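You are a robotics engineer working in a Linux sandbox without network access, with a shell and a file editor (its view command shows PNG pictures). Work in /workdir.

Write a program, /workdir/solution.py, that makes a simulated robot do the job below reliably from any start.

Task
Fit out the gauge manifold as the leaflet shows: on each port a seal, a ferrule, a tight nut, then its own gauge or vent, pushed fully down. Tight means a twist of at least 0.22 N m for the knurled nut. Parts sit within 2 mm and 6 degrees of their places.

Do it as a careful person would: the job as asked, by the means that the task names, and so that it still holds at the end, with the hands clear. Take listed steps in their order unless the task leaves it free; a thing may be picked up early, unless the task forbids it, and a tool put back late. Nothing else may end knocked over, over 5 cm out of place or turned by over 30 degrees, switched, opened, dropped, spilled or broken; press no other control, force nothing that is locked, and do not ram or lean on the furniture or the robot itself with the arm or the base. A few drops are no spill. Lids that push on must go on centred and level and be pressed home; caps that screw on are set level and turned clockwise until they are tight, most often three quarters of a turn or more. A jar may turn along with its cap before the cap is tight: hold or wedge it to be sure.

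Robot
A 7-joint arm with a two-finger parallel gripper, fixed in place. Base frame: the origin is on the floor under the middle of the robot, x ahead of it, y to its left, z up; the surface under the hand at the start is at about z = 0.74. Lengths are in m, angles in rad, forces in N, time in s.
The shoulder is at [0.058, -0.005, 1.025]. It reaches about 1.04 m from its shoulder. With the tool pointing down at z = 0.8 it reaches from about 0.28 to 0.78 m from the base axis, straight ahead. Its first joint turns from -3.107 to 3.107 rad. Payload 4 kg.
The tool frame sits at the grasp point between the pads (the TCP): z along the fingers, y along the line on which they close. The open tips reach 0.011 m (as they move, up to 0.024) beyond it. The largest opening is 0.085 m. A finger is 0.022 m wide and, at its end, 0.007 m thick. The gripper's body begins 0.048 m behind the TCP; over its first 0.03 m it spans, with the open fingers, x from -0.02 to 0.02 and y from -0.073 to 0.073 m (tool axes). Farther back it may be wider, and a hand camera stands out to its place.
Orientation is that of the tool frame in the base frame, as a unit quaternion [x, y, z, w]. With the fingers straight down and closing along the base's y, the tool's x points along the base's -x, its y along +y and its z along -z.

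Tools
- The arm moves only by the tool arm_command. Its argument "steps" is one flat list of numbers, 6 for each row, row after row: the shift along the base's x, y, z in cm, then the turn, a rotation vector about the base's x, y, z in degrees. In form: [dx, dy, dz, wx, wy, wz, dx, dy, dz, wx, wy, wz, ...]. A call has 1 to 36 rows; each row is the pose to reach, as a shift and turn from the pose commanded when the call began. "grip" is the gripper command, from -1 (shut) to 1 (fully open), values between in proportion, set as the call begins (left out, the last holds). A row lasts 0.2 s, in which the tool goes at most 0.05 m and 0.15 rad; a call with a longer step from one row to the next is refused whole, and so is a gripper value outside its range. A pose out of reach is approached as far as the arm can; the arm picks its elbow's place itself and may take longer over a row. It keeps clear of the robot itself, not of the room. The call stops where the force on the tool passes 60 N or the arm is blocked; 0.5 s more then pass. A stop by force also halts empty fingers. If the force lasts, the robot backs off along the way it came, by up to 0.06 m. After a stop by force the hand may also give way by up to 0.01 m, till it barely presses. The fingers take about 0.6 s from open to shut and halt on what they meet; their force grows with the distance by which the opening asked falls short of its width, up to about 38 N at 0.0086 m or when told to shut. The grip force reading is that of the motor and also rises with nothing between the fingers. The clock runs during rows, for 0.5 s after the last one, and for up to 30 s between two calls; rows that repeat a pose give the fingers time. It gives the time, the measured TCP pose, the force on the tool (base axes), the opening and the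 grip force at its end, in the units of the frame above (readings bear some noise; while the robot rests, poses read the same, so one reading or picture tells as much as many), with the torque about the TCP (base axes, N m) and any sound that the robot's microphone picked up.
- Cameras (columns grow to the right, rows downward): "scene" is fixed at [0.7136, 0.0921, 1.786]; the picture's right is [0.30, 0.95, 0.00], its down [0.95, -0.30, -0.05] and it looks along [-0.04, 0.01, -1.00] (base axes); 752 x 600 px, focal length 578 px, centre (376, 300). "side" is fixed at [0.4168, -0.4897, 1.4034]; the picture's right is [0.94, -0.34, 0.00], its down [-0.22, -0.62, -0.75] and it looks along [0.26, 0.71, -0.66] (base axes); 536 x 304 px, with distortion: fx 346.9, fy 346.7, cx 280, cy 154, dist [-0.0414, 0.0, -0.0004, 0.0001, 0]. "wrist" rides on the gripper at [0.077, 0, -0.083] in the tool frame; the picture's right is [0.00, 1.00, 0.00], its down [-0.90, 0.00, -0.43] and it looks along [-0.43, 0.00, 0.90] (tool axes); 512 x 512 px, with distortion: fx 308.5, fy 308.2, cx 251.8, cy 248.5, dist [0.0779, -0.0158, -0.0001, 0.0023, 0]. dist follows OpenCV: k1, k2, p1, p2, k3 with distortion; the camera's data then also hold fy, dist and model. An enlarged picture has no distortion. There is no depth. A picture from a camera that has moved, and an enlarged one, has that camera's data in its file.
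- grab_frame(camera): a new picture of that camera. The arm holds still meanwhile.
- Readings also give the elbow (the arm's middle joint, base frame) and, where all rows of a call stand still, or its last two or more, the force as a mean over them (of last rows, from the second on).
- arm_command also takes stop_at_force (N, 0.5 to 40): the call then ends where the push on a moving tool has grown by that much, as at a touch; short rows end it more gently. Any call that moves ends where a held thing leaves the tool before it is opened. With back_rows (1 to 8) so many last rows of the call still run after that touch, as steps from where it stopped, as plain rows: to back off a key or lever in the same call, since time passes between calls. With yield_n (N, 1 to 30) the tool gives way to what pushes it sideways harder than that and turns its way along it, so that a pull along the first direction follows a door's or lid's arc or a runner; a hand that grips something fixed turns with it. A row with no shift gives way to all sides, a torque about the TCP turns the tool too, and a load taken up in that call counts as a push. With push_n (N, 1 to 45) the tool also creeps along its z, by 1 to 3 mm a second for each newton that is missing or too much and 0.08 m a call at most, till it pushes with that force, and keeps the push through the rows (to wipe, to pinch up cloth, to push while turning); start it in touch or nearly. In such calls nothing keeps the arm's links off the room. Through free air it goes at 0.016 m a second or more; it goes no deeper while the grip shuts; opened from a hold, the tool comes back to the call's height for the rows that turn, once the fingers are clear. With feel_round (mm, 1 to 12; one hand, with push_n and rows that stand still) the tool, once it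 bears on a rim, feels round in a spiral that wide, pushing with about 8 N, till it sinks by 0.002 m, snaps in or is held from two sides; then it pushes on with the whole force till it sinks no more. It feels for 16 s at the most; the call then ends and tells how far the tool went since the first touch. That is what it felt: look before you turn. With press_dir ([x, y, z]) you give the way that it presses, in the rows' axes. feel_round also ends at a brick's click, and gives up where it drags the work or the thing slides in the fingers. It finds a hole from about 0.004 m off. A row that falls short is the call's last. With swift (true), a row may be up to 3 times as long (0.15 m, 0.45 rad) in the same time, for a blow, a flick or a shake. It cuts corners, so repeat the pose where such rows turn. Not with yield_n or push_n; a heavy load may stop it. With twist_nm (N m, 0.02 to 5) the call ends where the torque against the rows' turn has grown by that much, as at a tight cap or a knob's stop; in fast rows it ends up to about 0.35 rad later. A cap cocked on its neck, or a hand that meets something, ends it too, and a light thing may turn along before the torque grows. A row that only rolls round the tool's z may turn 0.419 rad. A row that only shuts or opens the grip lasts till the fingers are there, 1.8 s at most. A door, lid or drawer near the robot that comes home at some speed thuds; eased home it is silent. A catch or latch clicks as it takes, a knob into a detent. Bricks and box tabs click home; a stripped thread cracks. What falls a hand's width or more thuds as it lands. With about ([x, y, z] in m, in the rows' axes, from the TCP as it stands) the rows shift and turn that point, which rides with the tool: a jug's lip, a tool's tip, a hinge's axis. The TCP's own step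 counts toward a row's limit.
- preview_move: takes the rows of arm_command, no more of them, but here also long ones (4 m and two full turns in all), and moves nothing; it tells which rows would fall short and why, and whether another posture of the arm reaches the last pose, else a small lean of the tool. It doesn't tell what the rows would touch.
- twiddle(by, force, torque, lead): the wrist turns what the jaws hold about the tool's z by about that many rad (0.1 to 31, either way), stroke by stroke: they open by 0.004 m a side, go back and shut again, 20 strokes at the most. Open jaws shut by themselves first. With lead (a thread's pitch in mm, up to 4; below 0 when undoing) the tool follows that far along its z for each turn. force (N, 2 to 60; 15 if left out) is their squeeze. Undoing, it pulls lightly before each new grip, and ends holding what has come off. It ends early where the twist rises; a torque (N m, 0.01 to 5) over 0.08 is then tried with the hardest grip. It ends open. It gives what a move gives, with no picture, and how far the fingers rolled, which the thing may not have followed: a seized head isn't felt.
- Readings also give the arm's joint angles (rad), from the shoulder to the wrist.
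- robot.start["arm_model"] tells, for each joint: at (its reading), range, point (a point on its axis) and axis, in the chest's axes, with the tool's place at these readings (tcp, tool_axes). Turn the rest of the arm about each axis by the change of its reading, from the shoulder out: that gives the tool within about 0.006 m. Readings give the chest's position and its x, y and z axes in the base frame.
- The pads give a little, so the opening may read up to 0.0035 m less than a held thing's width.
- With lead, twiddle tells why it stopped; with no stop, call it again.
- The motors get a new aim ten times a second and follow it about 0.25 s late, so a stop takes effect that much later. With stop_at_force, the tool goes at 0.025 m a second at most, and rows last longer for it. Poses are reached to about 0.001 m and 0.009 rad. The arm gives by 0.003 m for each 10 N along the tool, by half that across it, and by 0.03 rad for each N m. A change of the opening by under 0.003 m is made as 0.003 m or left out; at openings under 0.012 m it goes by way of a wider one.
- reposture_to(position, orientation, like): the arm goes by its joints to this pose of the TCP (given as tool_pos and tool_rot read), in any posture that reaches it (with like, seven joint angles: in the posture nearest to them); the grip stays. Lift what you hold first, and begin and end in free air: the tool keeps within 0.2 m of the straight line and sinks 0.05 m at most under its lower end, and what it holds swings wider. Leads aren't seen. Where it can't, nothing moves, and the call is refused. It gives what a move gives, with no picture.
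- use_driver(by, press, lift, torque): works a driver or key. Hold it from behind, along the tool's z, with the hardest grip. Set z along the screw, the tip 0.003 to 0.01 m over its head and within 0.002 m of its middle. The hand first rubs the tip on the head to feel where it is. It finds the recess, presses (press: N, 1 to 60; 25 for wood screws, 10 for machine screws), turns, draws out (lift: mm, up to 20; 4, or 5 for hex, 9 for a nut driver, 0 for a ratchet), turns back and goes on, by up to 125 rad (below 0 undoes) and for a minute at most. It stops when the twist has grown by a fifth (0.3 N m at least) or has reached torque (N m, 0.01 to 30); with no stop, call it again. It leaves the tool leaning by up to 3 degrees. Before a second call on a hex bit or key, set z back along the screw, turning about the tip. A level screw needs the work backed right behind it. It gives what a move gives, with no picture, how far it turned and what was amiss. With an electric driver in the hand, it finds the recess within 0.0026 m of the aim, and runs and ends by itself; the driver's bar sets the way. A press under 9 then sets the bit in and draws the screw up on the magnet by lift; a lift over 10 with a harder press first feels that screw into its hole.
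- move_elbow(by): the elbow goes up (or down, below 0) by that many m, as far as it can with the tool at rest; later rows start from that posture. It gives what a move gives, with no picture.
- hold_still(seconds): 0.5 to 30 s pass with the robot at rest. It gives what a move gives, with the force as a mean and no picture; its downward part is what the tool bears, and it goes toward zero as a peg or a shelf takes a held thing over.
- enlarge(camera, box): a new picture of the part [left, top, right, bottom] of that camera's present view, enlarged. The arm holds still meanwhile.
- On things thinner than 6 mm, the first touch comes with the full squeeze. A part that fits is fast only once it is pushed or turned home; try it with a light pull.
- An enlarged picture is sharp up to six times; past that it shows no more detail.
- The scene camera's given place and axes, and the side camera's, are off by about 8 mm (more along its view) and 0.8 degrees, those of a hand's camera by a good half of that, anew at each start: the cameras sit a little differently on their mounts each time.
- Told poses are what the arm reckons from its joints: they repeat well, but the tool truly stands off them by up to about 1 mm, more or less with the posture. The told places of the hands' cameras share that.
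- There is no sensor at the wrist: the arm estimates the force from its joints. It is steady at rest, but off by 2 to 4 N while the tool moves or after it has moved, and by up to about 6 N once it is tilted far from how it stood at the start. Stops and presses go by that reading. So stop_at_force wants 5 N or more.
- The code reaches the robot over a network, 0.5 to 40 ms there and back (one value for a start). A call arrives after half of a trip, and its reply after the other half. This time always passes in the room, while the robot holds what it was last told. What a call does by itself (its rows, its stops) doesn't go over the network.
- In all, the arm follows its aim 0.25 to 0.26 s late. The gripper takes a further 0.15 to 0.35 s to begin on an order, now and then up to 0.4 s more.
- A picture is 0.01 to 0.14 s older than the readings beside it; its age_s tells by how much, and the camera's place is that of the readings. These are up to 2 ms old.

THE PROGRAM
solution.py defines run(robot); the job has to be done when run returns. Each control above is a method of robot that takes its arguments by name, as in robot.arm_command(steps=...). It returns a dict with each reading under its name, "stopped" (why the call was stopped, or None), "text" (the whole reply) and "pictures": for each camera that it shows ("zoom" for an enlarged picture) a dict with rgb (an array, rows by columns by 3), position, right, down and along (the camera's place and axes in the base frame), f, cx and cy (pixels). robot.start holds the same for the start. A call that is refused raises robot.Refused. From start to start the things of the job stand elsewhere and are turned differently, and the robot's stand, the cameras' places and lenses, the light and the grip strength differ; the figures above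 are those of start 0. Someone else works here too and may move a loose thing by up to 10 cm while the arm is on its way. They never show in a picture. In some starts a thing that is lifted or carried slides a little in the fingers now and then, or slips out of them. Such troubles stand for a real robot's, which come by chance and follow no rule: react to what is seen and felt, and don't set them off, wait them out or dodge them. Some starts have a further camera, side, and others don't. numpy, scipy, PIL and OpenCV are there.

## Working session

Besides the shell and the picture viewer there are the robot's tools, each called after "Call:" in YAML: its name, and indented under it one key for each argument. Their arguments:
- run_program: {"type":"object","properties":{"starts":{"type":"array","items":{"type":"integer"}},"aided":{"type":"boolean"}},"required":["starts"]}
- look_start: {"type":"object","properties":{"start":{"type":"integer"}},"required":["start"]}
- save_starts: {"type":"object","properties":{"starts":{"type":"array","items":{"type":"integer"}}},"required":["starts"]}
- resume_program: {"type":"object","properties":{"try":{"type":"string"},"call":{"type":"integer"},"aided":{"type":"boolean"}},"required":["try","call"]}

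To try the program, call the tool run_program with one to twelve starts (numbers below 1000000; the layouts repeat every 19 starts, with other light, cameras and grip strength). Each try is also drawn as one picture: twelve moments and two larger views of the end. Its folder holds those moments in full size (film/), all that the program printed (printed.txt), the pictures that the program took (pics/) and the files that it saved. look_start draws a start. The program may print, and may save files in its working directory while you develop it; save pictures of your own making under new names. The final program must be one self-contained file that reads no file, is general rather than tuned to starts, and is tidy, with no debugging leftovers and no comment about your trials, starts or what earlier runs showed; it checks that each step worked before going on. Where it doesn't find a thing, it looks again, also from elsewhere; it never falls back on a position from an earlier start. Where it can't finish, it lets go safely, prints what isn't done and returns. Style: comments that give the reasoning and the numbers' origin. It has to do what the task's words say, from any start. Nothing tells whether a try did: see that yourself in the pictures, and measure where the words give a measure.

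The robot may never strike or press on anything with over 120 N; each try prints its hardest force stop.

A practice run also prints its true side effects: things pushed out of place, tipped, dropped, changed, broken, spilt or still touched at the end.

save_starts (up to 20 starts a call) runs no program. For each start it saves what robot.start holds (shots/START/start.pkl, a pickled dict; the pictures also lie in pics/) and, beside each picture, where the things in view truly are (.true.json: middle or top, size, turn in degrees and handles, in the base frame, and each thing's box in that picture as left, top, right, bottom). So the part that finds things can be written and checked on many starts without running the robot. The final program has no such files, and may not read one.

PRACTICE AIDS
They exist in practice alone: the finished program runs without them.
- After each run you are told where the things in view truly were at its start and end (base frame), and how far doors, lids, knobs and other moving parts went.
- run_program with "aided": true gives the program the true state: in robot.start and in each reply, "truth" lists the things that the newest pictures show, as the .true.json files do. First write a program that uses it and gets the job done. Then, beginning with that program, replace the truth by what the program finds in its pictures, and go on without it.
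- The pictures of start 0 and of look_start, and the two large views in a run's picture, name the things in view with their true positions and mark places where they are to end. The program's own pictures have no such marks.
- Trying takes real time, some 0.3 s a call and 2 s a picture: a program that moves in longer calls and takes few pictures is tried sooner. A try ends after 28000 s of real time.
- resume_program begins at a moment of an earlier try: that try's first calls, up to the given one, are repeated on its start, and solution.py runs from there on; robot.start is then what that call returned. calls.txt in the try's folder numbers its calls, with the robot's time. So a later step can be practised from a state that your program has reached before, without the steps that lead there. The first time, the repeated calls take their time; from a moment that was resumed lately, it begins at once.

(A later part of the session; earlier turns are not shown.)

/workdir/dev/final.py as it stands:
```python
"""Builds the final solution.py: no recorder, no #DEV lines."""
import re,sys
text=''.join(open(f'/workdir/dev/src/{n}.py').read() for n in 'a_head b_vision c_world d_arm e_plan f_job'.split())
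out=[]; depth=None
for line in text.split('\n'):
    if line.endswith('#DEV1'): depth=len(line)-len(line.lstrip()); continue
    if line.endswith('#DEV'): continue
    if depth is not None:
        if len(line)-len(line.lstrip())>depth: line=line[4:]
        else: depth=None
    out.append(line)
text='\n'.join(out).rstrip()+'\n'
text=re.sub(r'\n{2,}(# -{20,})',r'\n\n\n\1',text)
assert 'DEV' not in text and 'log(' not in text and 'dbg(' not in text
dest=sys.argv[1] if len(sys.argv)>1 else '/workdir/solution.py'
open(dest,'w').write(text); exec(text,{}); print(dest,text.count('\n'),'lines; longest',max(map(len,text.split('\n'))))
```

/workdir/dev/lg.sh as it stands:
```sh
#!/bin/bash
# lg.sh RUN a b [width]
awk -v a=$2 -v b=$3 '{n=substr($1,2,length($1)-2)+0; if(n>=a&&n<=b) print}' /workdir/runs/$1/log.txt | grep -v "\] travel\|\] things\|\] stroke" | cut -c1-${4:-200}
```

```bash
cd /workdir; dev/lg.sh 098_start1054 478 526 230; sed -n 86,99p runs/098_start1054/log.txt | cut -c1-260
```

```text
[479] colour 0.9995
[479] inspect thermal gauge [ 0.125 -0.45   0.   ]
[481] descend [0.5486 0.5942 5.8992] [-1.7 -1.1  6.7] 
[481] push -0.1008
[482] ===== cold cathode gauge 1
[482] plan cold cathode gauge [0.8674 0.4414 0.7954] tilt 40 higher 0 room 32.51 12.58 cost 1.667
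[484] plan cold cathode gauge [0.8669 0.442  0.7954] tilt 40 higher 0 room 32.18 12.58 cost 1.57
[486] measure cold cathode gauge [0.867  0.4415 0.7404] [ 0.0781 -0.5625  0.    ] 3.11 0.9328
[487] descend [-0.0916 -0.7626 -1.0916] [ 0.2 -3.1 -4. ] 
[488] grip 0.0496 25.4 [ 0.9 -2.8 -3.5]
[489] off [ 12.4592   9.6024 -12.2916]
[489] STOP [ 12.4592   9.6024 -12.2916] 28 [ 0.35  1.2  -0.29  0.65  0.09  0.62  0.28] [ 0.43  1.19  0.    0.66 -0.29  0.63  0.44] [0.6, -4.7, -1.6] stopped in row 18: the held thing left the tool; the commanded pose is
[489] drawn in [ 12.4592   9.6024 -12.2916] stopped in row 18: the held thing left the tool; the commanded pose is now the measured one
[491] TROUBLE the cold cathode gauge has slipped out
[496] colour 0.2373
[496] inspect cold cathode gauge None
[504] search [] []
[504] plan cold cathode gauge [0.8437 0.425  0.7954] tilt 40 higher 0 room 26.32 12.58 cost 1.636
[506] plan cold cathode gauge [0.8436 0.4246 0.7954] tilt 40 higher 0 room 23.85 12.58 cost 1.598
[508] measure cold cathode gauge [0.8436 0.425  0.7404] [-0.0313  0.3594  0.    ] 3.704 0.951
[509] descend [ 0.2961  0.1809 -0.2916] [-2.  -2.2 -3.1] 
[510] grip 0.0496 31.3 [-3.1 -3.3 -2.9]
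[511] drawn in [ 0.4337 -0.0262 -0.6916] None
[514] hold cold cathode gauge w 0.0496 [-0.39 -0.8  -1.13] 4.254 | [-5.32 -0.75 -3.78] pitch 2.578 4.113 tilt 40.09 TRUE [ 0.1  1.1 -1.2] tilt 0
[515] port 1 nut [0.1375 0.775  0.    ] 3.826
[517] descend [0.051  0.2309 3.073 ] [-0.3 -2.  -2.9] stopped in row 31: the force on the tool changed by as much as was asked; the commanded pose now lies on the row's line, as far along as the tool got
[517] short 0.07303
[522] colour 0.9192
[522] inspect cold cathode gauge [ 0.1    0.175 -0.625]
[524] descend [ 0.4694 -0.0311  5.7992] [-2.6 -1.3  5.9] 
[524] push -0.2008
[107] plan ferrule [0.6003 0.0128 0.7454] tilt 0 higher 0 room 8.841 23.92 cost 0.244
[108] travel 0.125 err [ 0.0872  0.4527 -0.0327] q [-0.08  0.69 -0.17  1.39  0.12  1.07 -0.11] [ 0.02  0.68  0.    1.39  0.    1.07 -0.02]
[109] things ferrule(0.766 0.157 1.37) cold ca(0.867 0.441 0.90) thermal(0.693 0.351 0.81) ferrule(0.753 0.298 1.42) vent fi(0.598 0.374 0.93) thermoc(0.492 0.289 0.80) ferrule(0.629 0.288 1.45) nut(0.754 -0.063 1.50) nut(0.507 -0.140 1.50) nut(0.546 0.017 1.5
[109] plan ferrule [0.5999 0.0123 0.7454] tilt 0 higher 0 room 9.379 23.92 cost 0.1438
[111] measure ferrule [0.6034 0.0112 0.7404] [ 3.5312 -1.0625  0.    ] 0.05865 
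[111] TROUBLE the ferrule does not lie as it seemed to
[113] travel 0.125 err [-0.8577 -0.4176 -0.495 ] q [-0.14  0.25 -0.2   1.9   0.1   0.61 -0.09] [ 0.02  0.24  0.    1.91 -0.    0.61 -0.  ]
[114] things cold ca(0.867 0.441 0.90) thermal(0.693 0.351 0.81) ferrule(0.753 0.298 1.42) vent fi(0.598 0.374 0.93) thermoc(0.492 0.289 0.80) ferrule(0.629 0.288 1.45) nut(0.545 0.017 1.50) nut(0.561 -0.057 1.50) nut(0.755 -0.062 1.50) nut(0.506 -0.140 1.50) 
[114] plan ferrule [ 0.6138 -0.0705  0.7454] tilt 0 higher 0 room 21.22 23.92 cost 0.05327
[115] travel 0.125 err [-0.082   0.4763 -0.0327] q [-0.22  0.73 -0.17  1.31  0.13  1.11  0.04] [-0.13  0.72  0.    1.32 -0.    1.11  0.13]
[116] things cold ca(0.867 0.441 0.90) thermal(0.693 0.351 0.81) ferrule(0.753 0.298 1.42) vent fi(0.598 0.374 0.93) thermoc(0.492 0.289 0.80) ferrule(0.629 0.288 1.45) nut(0.755 -0.062 1.50) nut(0.506 -0.140 1.50) ferrule(0.766 0.157 1.37) nut(0.562 -0.057 1.
[116] plan ferrule [ 0.614  -0.07    0.7454] tilt 0 higher 0 room 21.36 23.92 cost 0.00132
[118] measure ferrule [ 0.6128 -0.07    0.7404] [-1.25   -0.0625  0.    ] 2.896 
[119] descend [-0.3863  0.3275  0.0673] [-2.2  0.6 -0.9] 
```

```bash
cd /workdir; cat dev/src/d_arm.py dev/src/e_plan.py
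```

```text
# --------------------------------------------------------------------------------------- arm

# From the arm's model: the shoulder on the first joint's axis, the two links, and the hand.
SHOULDER = np.array([0.06, 0.0, 1.025])
UPPER_ARM, FOREARM, HAND = 0.421, 0.314, 0.31
STRETCH = 0.722                # shoulder to wrist; 0.735 would be a straight elbow
FULL_OPENING = 0.085
CAMERA = np.array([0.077, 0.0, -0.083])
CAMERA_AXIS = np.array([-0.43, 0.0, 0.903])
FINGERS_DOWN = np.diag([1.0, -1.0, -1.0])


def attitude(yaw, tilt=0.0):
    """Tool axes. `yaw` is the heading of the camera's side, and `tilt` swings the fingers from
    straight down towards that side."""
    return Rotation.from_euler("ZY", [yaw, -tilt]).as_matrix() @ FINGERS_DOWN


def bearing(point):
    return heading(point - SHOULDER)


def wrist_of(pose):
    """The middle of the wrist, from the shoulder."""
    return pose.p - HAND * pose.axis - SHOULDER


def posture(pose):
    """Joint angles with the elbow straight over the line from shoulder to wrist. Rows never flip
    the wrist, so it is always taken as bent the same way."""
    wrist = wrist_of(pose)
    length = np.clip(np.linalg.norm(wrist), 0.2, STRETCH)
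    lift = (np.arctan2(gap(wrist, 0), wrist[2])
            - np.arccos((UPPER_ARM**2 + length**2 - FOREARM**2) / (2 * UPPER_ARM * length)))
    bend = np.arccos((length**2 - UPPER_ARM**2 - FOREARM**2) / (2 * UPPER_ARM * FOREARM))
    M = Rotation.from_euler("ZY", [heading(wrist), lift + bend]).as_matrix().T @ pose.R
    pitch = np.arccos(np.clip(M[2, 2], -1, 1))
    return np.array([heading(wrist), lift, 0, bend, -heading(M[:, 2]), pitch, heading(M[2])])


def strain(pose):
    """A cost for a pose's posture; infinite out of reach, near a joint's stop (3.05 for those that
    roll, 2.04 for the wrist's bend) or near a straight wrist, where the elbow swings about."""
    wrist = wrist_of(pose)
    if not 0.29 < np.linalg.norm(wrist) <= STRETCH or gap(wrist, 0) < 0.2:
        return np.inf
    roll, bend, spin = np.abs(posture(pose)[4:])
    if roll > 2.3 or spin > 2.6 or not 0.3 < bend < 1.9:
        return np.inf
    return 0.04 * roll**2 + 0.07 * spin**2 + 3 * max(0, 0.6 - bend)


def tip_length(width):
    """How far the tips stand beyond the TCP. The fingers swing on 57.5 mm links, and a touch on
    the table at a known opening gave the offset."""
    return np.sqrt(0.0575**2 - (width / 2 - 0.0055) ** 2) - 0.0337


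def finger_points(width, side):
    """A finger's pad and its joints in the tool's frame, as two convex bodies."""
    y, tip = width / 2 / MM, tip_length(width) / MM
    across = np.linspace(-11, 11, 5)
    pad = np.vstack([lattice(across, [y, y + 7], [tip]), lattice(across, [y + 13], tip - np.arange(6, 37, 6)),
                     lattice([-11, 11], [y], tip - np.arange(6, 37, 6))])
    joints = np.vstack([lattice([-14, 0, 14], [y + out], [tip - back])
                        for out, back in ((2, 38), (12, 37), (22, 38), (32, 47), (32, 58), (2, 58))])
    return pad * [1, side, 1] * MM, joints * [1, side, 1] * MM


def link_points(side):
    """The links that carry a finger."""
    return np.vstack([lattice([-20, 20], [side * y], [-z]) for y, z in
                      ((7, 48), (21, 48), (35, 44), (50, 48), (62, 54), (72, 62))]) * MM


def hand_bodies(width):
    """What the hand camera sees of the hand, as convex bodies in the tool's frame."""
    bodies = [lattice([-24, 24], [-50, 50], [-58, -70]) * MM]
    for side in (-1, 1):
        pad, joints = finger_points(width, side)
        bodies += [pad, np.vstack([joints, link_points(side)[4:]])]
    return bodies


def hand_spheres(width):
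    """The whole hand as spheres in the tool's frame, measured in pictures of it and by touch."""
    points = np.vstack([*finger_points(width, 1), *finger_points(width, -1), link_points(1), link_points(-1),
                        lattice([-56, -42], [-17, 0, 17], [-83, -110]) * MM])   # a housing opposite the camera
    bulk = np.array([(0, 0, -z, 39) for z in range(112, 290, 25)]          # body and wrist
                    + [(0, 0, -310, 56), (0, -52, -82, 22), (0, 52, -82, 22)]
                    + [(80, 0, -100, 25), (50, 0, -115, 17), (52, -24, -152, 31), (52, 24, -152, 31)]) * MM  # cameras
    return np.vstack([points, bulk[:, :3]]), np.append(np.zeros(len(points)), bulk[:, 3])


def between(a, b, share):
    """A pose on the way from a to b. The wrist swings round the shoulder, which keeps it within
    reach, and its joints turn evenly, which keeps them off their stops."""
    ends = [np.array([gap(wrist_of(pose), 0), pose.p[2], *posture(pose)]) for pose in (a, b)]
    out, z, swing_angle, lift, _, bend, roll, pitch, spin = (1 - share) * ends[0] + share * ends[1]
    R = (Rotation.from_euler("ZY", [swing_angle, lift + bend])
         * Rotation.from_euler("ZYZ", [-roll, pitch, np.pi - spin])).as_matrix()
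    p = SHOULDER + out * np.array([np.cos(swing_angle), np.sin(swing_angle), 0]) + HAND * R[:, 2]
    return Pose(np.array([p[0], p[1], z]), R)


def straight(a, b, share):
    rotvec = Rotation.from_matrix(b.R @ a.R.T).as_rotvec()
    return Pose(a.p + share * (b.p - a.p), turn(share * rotvec) @ a.R)


def rows_between(a, b, way, step=0.04):
    """Poses from a to b, at most `step` and 0.125 rad apart, with a gentle start and end."""
    shares = np.linspace(0, 1, 25)
    poses = [way(a, b, share) for share in shares]
    rows = np.cumsum([0] + [max(np.linalg.norm(q.p - p.p) / step, 1e-6,
                                Rotation.from_matrix(q.R @ p.R.T).magnitude() / 0.125)
                            for p, q in zip(poses, poses[1:])])
    count = int(np.ceil(rows[-1]))
    paces = np.ones(count) if count < 2 else np.array([0.4, *np.ones(count - 1), 0.6 if count > 2 else 0.7])
    return [way(a, b, share) for share in np.interp(np.cumsum(paces) / paces.sum() * rows[-1], rows, shares)]


class Arm:
    """The robot's calls in terms of poses; keeps the latest readings and the camera's correction."""

    def __init__(self, robot):
        self.robot = robot
        self.mount = np.zeros(6)
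        self.gain = None
        self.note(robot.start)

    def note(self, reply, aim=None, pressing=False):
        """Rows count from the commanded pose. The measured one trails it by up to 1.5 mm for a while,
        and by more in a push; so the aim is kept, and only eased towards the reading, lest an offset persist."""
        self.reply = reply #DEV
        self.pose = Pose(np.array(reply["tool_pos"]), Rotation.from_quat(reply["tool_rot"]).as_matrix())
        self.width, self.squeeze, self.time = reply["width"], reply["gripper_force"], reply["time_s"]
        self.joints = np.array(reply["joint angles"])
        kept = aim and not reply["stopped"] and np.linalg.norm(aim.p - self.pose.p) < (10 if pressing else 2.5) * MM
        self.aim = straight(aim, self.pose, 0.2) if kept else self.pose
        return reply["stopped"]

    def steps(self, poses):
        return [float(x) for pose in poses for x in
                (*(pose.p - self.aim.p) * 100,
                 *Rotation.from_matrix(pose.R @ self.aim.R.T).as_rotvec(degrees=True))]

    def follow(self, poses, **options):
        """Runs through the poses and rests at the last; gives the reason if it was stopped."""
        poses = poses + poses[-1:]
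        for first in range(0, len(poses), 36):
            rows = poses[first:first + 36]
            reply = self.robot.arm_command(steps=self.steps(rows), **options)
            stopped = self.note(reply, rows[-1], pressing="stop_at_force" in options)
            log('off', (self.pose.p - rows[-1].p) * 1000) if 2.5 * MM < np.linalg.norm(rows[-1].p - self.pose.p) and 'stop_at_force' not in options else 0 #DEV
            if stopped or np.linalg.norm(rows[-1].p - self.pose.p) > 15 * MM:
                log('STOP', (self.pose.p - rows[-1].p) * 1000, len(rows), self.joints.round(2), posture(self.pose).round(2), self.reply['ft_force'], (stopped or self.reply['text'])[:70]) if 'stop_at_force' not in options else 0 #DEV
                return stopped or "the arm fell short"

    def feel_round(self, reach, force):
        """Feels in a spiral for the hole under the held part, and pushes it in."""
        self.note(self.robot.arm_command(steps=[0] * 12, feel_round=reach / MM, push_n=force, press_dir=[0, 0, -1]))

    def move(self, goal, step=0.04, **options):
        return self.follow(rows_between(self.pose, goal, straight, step), **options)

    @staticmethod
    def grip_value(width):
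        return float(np.clip(2 * width / FULL_OPENING - 1, -1, 1))

    def grip(self, width):
        """Drives the fingers to this opening; gives the opening that they reach."""
        self.note(self.robot.arm_command(steps=[0] * 6, grip=self.grip_value(width)), self.aim, pressing=True)
        return self.width

    def reposture(self, pose):
        self.note(self.robot.reposture_to(position=pose.p.tolist(), like=posture(pose).tolist(),
                                          orientation=Rotation.from_matrix(pose.R).as_quat().tolist()))

    def picture(self, u, v, size):
        """The square of the hand camera's view that reaches `size` pixels each way from (u, v)."""
        left, top = int(u - size), int(v - size)
        reply = self.robot.enlarge(camera="wrist", box=[left, top, left + int(2 * size), top + int(2 * size)])
        view = View(reply["pictures"]["zoom"], self.mount, self.gain if size < 256 else None)
        self.gain = view.gain
        for body in hand_bodies(self.width + 2 * MM):
            view.cover(self.pose(body))
        return view

    def look(self, at=None, half=None):
        """The whole view, or the square of that half-width about a point."""
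        if at is None:
            return self.picture(256, 256, 256)
        seen = self.pose.local(at) - CAMERA
        depth = max(seen @ CAMERA_AXIS, 0.03)
        size = np.clip(308.5 * half / depth, 43, 255)   # sharp up to six times
        u, v = 308.5 * np.array([seen[1], seen @ np.cross(CAMERA_AXIS, NORTH)]) / depth + (252, 248)
        return self.picture(*np.clip([u, v], size, 512 - size), size)

    def tiles(self):
        """The view ahead of the hand in enlargements, which overlap by more than a ring's width."""
        return [self.picture(u, v, 100) for u, v in lattice([100, 256, 412], [100, 256])]


def camera_pose(target, distance, yaw, tilt):
    """The tool's pose that has `target` in the middle of the hand camera's picture."""
    R = attitude(yaw, tilt)
    return Pose(target - R @ (CAMERA + distance * CAMERA_AXIS), R)



# ---------------------------------------------------------------------------------- planning

CRUISE = 0.125                 # over the table; the tallest loose gauge stands 0.110
# The fingers' angle to a part's axis, the likeliest first; from 90 on, they suit only what lies.
TILTS = np.array([0, 10, 20, -10, 30, -20, 40, -30, 50, 58, -40, 65, 72, -50, -58,
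                  90, -90, -72, 105, -105, 120, -120, 135, -135]) * DEG
SPINS = np.arange(36) * 10 * DEG
STROKE_STEP = 5                # degrees
LIFTING_REACH = 0.87           # the shoulder can't lift the heaviest gauge from 0.92 m, and barely from 0.9


def shut_width(shape):
    """The opening with the fingers shut on the part; they squeeze the rubber seal to a slim oval."""
    return 12.8 * MM if shape is SEAL else 2 * shape.radius


def open_width(shape):
    return 2 * shape.radius + (8 if shape in RINGS else 16) * MM


def straight_rise(shape):
    """How far the hand goes straight up or down at a part: a gauge's stem is 35 mm in its port."""
    return (22 if shape in RINGS else 45) * MM


def hold_for(shape, tilt, higher=0.0):
    """The tool's pose in the part's frame, closing along its y; `higher` makes the grasp less deep."""
    R, tip = attitude(0, tilt), tip_length(shut_width(shape))
    if shape in GAUGES:   # 9 mm of pad beyond the axis leave the tips clear of the table under a lying one
        return Pose(UP * shape.grip_at - R[:, 2] * (tip - 9 * MM + higher), R)
    # The pads' lowest corner stays over the port's rim, which the ferrule enters by 3 mm. The seal
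    # flips out unless they reach down to its foot; much deeper, they would also grip its ridge.
    # Tilted, the corner moves in on the part's axis, so that the pads still bear from 1.5 mm over it.
    low = {SEAL: -2.2 if 0 < abs(tilt) < 35 * DEG else -0.8, FERRULE: 4, NUT: 3}[shape] * MM + higher
    slope, side = max(np.tan(abs(tilt)), 0.01), -1 if tilt < 0 else 1
    behind = np.clip(1.5 * (1 / slope - slope), -5, 11 * np.cos(tilt)) * MM
    return Pose(np.array([-side * behind, 0, low]) - R @ [-side * 11 * MM, 0, tip], R)


def loaded(width, shape=None, hold=None):
    """The hand's spheres together with points on what it holds, which may brush what it lay against."""
    points, radii = hand_spheres(width)
    load = np.empty((0, 3)) if shape is None else part_corners(shape, hold.inverse())
    return np.vstack([points, load]), np.append(radii, np.full(len(load), -2 * MM))


def lowest(pose, spheres):
    return (pose(spheres[0])[:, 2] - spheres[1]).min()


def raised(pose, spheres, floor, way=UP):
    """The pose, lifted that way till all is over `floor` and drawn in as far as the reach asks."""
    pose = pose.shifted(way * max(0, floor - lowest(pose, spheres)) / way[2])
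    wrist = wrist_of(pose)
    excess = gap(wrist, 0) - np.sqrt(max((STRETCH - 4 * MM) ** 2 - wrist[2] ** 2, 0.1))
    return pose.shifted(-max(excess, 0) * unit(wrist * [1, 1, 0]))


@dataclass
class Approach:
    """The way down to a grasp: from `hover` to `above`, and then straight to `goal`."""
    cost: float
    hover: Pose
    above: Pose
    goal: Pose


def best_approach(bench, thing, hold, ignore, start):
    """Spins the hand round a part; gives the approach with the most room, or None."""
    shape, at = thing.shape, thing.pose
    empty, full = hand_spheres(open_width(shape)), loaded(shut_width(shape), shape, hold)
    on_ridge = bench.on_ridge(thing)
    options, paths = [], []
    for spin in SPINS + (bench.board.yaw - at.yaw if on_ridge else 0):
        goal = at * Pose.level(np.zeros(3), spin) * hold
        # The fingers point downwards and close on a level line; round a lying gauge they may lean, for reach.
        lean = abs(goal.R[2, 1])
        if (goal.axis[2] > -0.25 or lean > (0.1 if shape in RINGS else 0.55)
                or lowest(goal, empty) < bench.table - 0.3 * MM or strain(goal) == np.inf):
            continue
        # A seal is best taken across its ridge; any other way, the tips bear on the ridge.
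        on_top = on_ridge and abs(goal.R[:, 1] @ bench.board.R[:, 0]) > 0.1
        if on_top and lowest(goal, empty) < at.p[2] - 0.3 * MM:
            continue
        # What is too heavy to lift out there slides in along the table till it comes off.
        excess = max(0, gap(goal.p, SHOULDER) - LIFTING_REACH) if shape is COLD_CATHODE else 0
        drawn = goal.shifted(-excess * unit(goal.axis * [1, 1, 0])) if excess else goal
        above = drawn.shifted(UP * straight_rise(shape))
        # Rising partly backwards keeps the part in the camera's view.
        hover = raised(above, full, max(bench.table + CRUISE, at.p[2] + 0.06), unit(UP - goal.axis))
        cost = max(strain(pose) for pose in (goal, above, hover))
        if cost < np.inf:
            slant, detour = np.arccos(min(1, -goal.axis[2])), Rotation.from_matrix(hover.R @ start.R.T).magnitude()
            cost += 0.6 * slant + 0.4 * slant**2 + 0.05 * detour + 3 * lean + 0.7 * on_top
            cost += 3 * thing.steep * abs(np.sin(spin))
            options.append(Approach(cost, hover, above, goal))
            path = [straight(above, hover, share) for share in np.linspace(0, 1, 5)]
            paths.append([np.vstack([a(empty[0]), b(full[0])]) for a, b in zip([goal] + path, [above] + path)])
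            if shape is COLD_CATHODE:
                slid = [straight(goal, drawn, k / 6) if excess else above for k in range(1, 6)]
                paths[-1] += [np.vstack([pose(empty[0]), pose(full[0])]) for pose in slid]
            if thing.askew:   # the fingers must not shut on what it lies on
                paths[-1].append(np.vstack([goal(hand_spheres(shut_width(shape))[0]), above(full[0])]))
    if not options:
        return None
    ignore = [*ignore, bench.board] if on_ridge else ignore
    rooms = bench.clearance(np.array(paths), np.append(empty[1], full[1]), ignore).min(1)
    for option, room in zip(options, rooms):
        option.cost += 3 * max(0, 1 - room / (12 * MM)) ** 2
        option.room = room #DEV
    return min((o for o, room in zip(options, rooms) if room > 0.5 * MM), key=lambda o: o.cost, default=None)


@dataclass
class Plan:
    cost: float
    thing: Thing
    pick: Approach


def best_plan(bench, things, seat, ignore, start):
    """Which of these things to take, and how, so that it can be set down at `seat`."""
    best, shape = None, things[0].shape
    # Beside a bracket, a ring can still be taken by its upper part; a lying gauge leaves more room to lean.
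    heights = {SEAL: [0], FERRULE: (0, 2.8), NUT: (0, 4.5, 10)}.get(shape, [0] if things[0].upright else (0, 4.5))
    for higher, tilt in lattice(np.array(heights) * MM, TILTS):
        cost = 0.6 * max(0, -tilt) + 2.5 * higher / min(shape.height, NUT.height)   # tilted back, the camera sees less
        hold = hold_for(shape, tilt, higher)
        for thing in things:
            if best and best.cost < cost + 0.6 * abs(tilt) * (thing.upright + (seat.axis[2] > 0.7)):   # it can't win
                continue
            pick = best_approach(bench, thing, hold, [thing, *ignore], start)
            if pick is None or (best and best.cost < cost + pick.cost):
                continue
            put = best_approach(bench, Thing(shape, seat), hold, [thing, *ignore], pick.goal)
            total = put and cost + pick.cost + put.cost + 0.3 * gap(pick.hover.p, start.p)
            if put and (best is None or total < best.cost):
                best = Plan(total, thing, pick)
                best.put, best.tilt, best.higher = put, tilt, higher #DEV
    return best


def best_drag(bench, thing):
    """How the shut fingers can draw a ring towards more room: their approach and the shift, or None.
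    Level tips only slide over a ring, so they hook one corner into its hole, and pull the way they lean."""
    spheres, shape, foot = hand_spheres(0), thing.shape, thing.pose.p
    shifts, shares = np.vstack([circle(0.025, n=12), circle(0.04, n=12)]), np.linspace(0, 1, 5)[:, None]
    rooms = bench.clearance((foot + UP * MM + shifts[:, None] * shares)[..., None, :], shape.radius, [thing])
    ways = [(shift, min(room[-1], 0.03)) for shift, room in zip(shifts, rooms)
            if room.min() > min(0, room[0]) - MM and bench.may_hold_part(foot + 2 * shift, on_bar=True)]
    options = []
    for yaw, tilt, roll in lattice(np.arange(0, 360, 15), [22, -22, 45, -45], [0, 40, -40]) * DEG:
        R = attitude(yaw, tilt) @ turn(EAST * roll)
        lean = -unit(R[:, 2] * [1, 1, 0])
        corner = np.append(-np.sign(R[2, :2].round(3)) * [11 * MM, 7 * MM], tip_length(0))
        goal = Pose(foot + UP * max(0, shape.height - 5 * MM) + lean * 2 * MM - R @ corner, R)
        above = goal.shifted(UP * straight_rise(shape))
        hover = raised(above, spheres, bench.table + CRUISE, unit(UP - goal.axis))
        for shift, free in ways if strain(hover) < np.inf and lowest(goal, spheres) > bench.table - MM else ():
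            path = [pose.shifted(by) for pose in (goal, above) for by in (0 * shift, shift / 2, shift)]
            cost = max(strain(pose) for pose in path) if unit(shift) @ lean > 0 else np.inf
            if cost < np.inf:
                path += [raised(path[-1], spheres, bench.table + height) for height in (0.05, 0.08, 0.11)]
                points = np.array([pose(spheres[0]) for pose in [*path, straight(above, hover, 0.5), hover]])
                room = min(bench.clearance(points, spheres[1], [thing, bench.leaflet]).min(),
                           bench.clearance(points, spheres[1], [thing]).min() + 8 * MM)   # the leaflet has 9 to spare
                cost += 3 * max(0, 1 - room / (12 * MM)) ** 2 - unit(shift) @ lean - 100 * free
                options += [(Approach(cost, hover, above, goal), shift)] if room > 0.5 * MM else []
                if room > 0.5 * MM: options[-1][0].room = np.array([room * 1000, free * 1000, yaw / DEG, tilt / DEG, roll / DEG]) #DEV
    return min(options, key=lambda option: option[0].cost, default=None)


def nut_stroke(bench, foot, ignore):
    """The tool's poses along the longest clockwise stroke for which there is room."""
    points, radii = hand_spheres(open_width(NUT))
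    best = []
    for tilt in np.array([0, 8, 16, 25]) * DEG:
        poses = [Pose.level(foot, bearing(foot) + spin) * hold_for(NUT, tilt)
                 for spin in np.arange(120, -121, -STROKE_STEP) * DEG]
        rooms = bench.clearance(np.array([pose(points) for pose in poses]), radii, ignore)
        stroke = []
        for pose, room in zip(poses, rooms):
            stroke = stroke + [pose] if room > 5 * MM and strain(pose.shifted(UP * straight_rise(NUT))) < np.inf else []
            best = max(best, stroke, key=len)
        if len(best) > 18:
            return best
    return best if len(best) > 9 else None
```

```bash
cd /workdir; python3 dev/final.py && python3 dev/unused.py solution.py; python3 -m pyflakes solution.py; cp solution.py dev/solution_099.py; rm -rf dev/src_099; cp -r dev/src dev/src_099; diff dev/solution_095.py solution.py; grep -n -i -E "open\(|truth|debug|trial run|earlier run|pickle|imwrite" solution.py
```

```text
/workdir/solution.py 2098 lines; longest 120
unused def run
583a584,590
> def right_way_round(view, shape, pose):
>     """Off the mat a steel stem is as grey as what it lies on, so its edges tell which way it points."""
>     fits = [fit_shape(view, shape, pose.turned(UP * half, pose(UP * shape.grip_at)), on_table(2 * MM, 8, 4 * DEG, 2))
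>             for half in (0, np.pi)]
>     return max(fits, key=lambda fit: fit[1])[0]
> 
> 
654a662
>         self.slipped = {}               # where the hand was when a part of each kind last slipped out
741a750,754
>     def toppled_off(self, shape, point):
>         """Beyond the mat's end, a gauge is believed only within two lengths of where it slipped out."""
>         return (shape in self.slipped and gap(point, self.slipped[shape]) < 0.22
>                 and abs(self.manifold.local(point)[0]) > MAT_END)
> 
793c806,807
<                 pose, score = find_gauge(view, shape, self.table, self.may_hold_part)
---
>                 pose, score = find_gauge(view, shape, self.table,
>                                          lambda head: self.may_hold_part(head) or self.toppled_off(shape, head))
795c809,813
<                 if score > (0.68 if shape is VENT else 0.55) and view.amid_mat(pose.p):
---
>                 if score < (0.68 if shape is VENT else 0.55):
>                     continue
>                 if self.toppled_off(shape, pose(UP * shape.grip_at)):
>                     found.append(Thing(shape, right_way_round(view, shape, pose), score))
>                 elif view.amid_mat(pose.p):
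1933a1952
>             self.bench.slipped[self.held] = arm.pose.p
python3.13: No module named pyflakes
```

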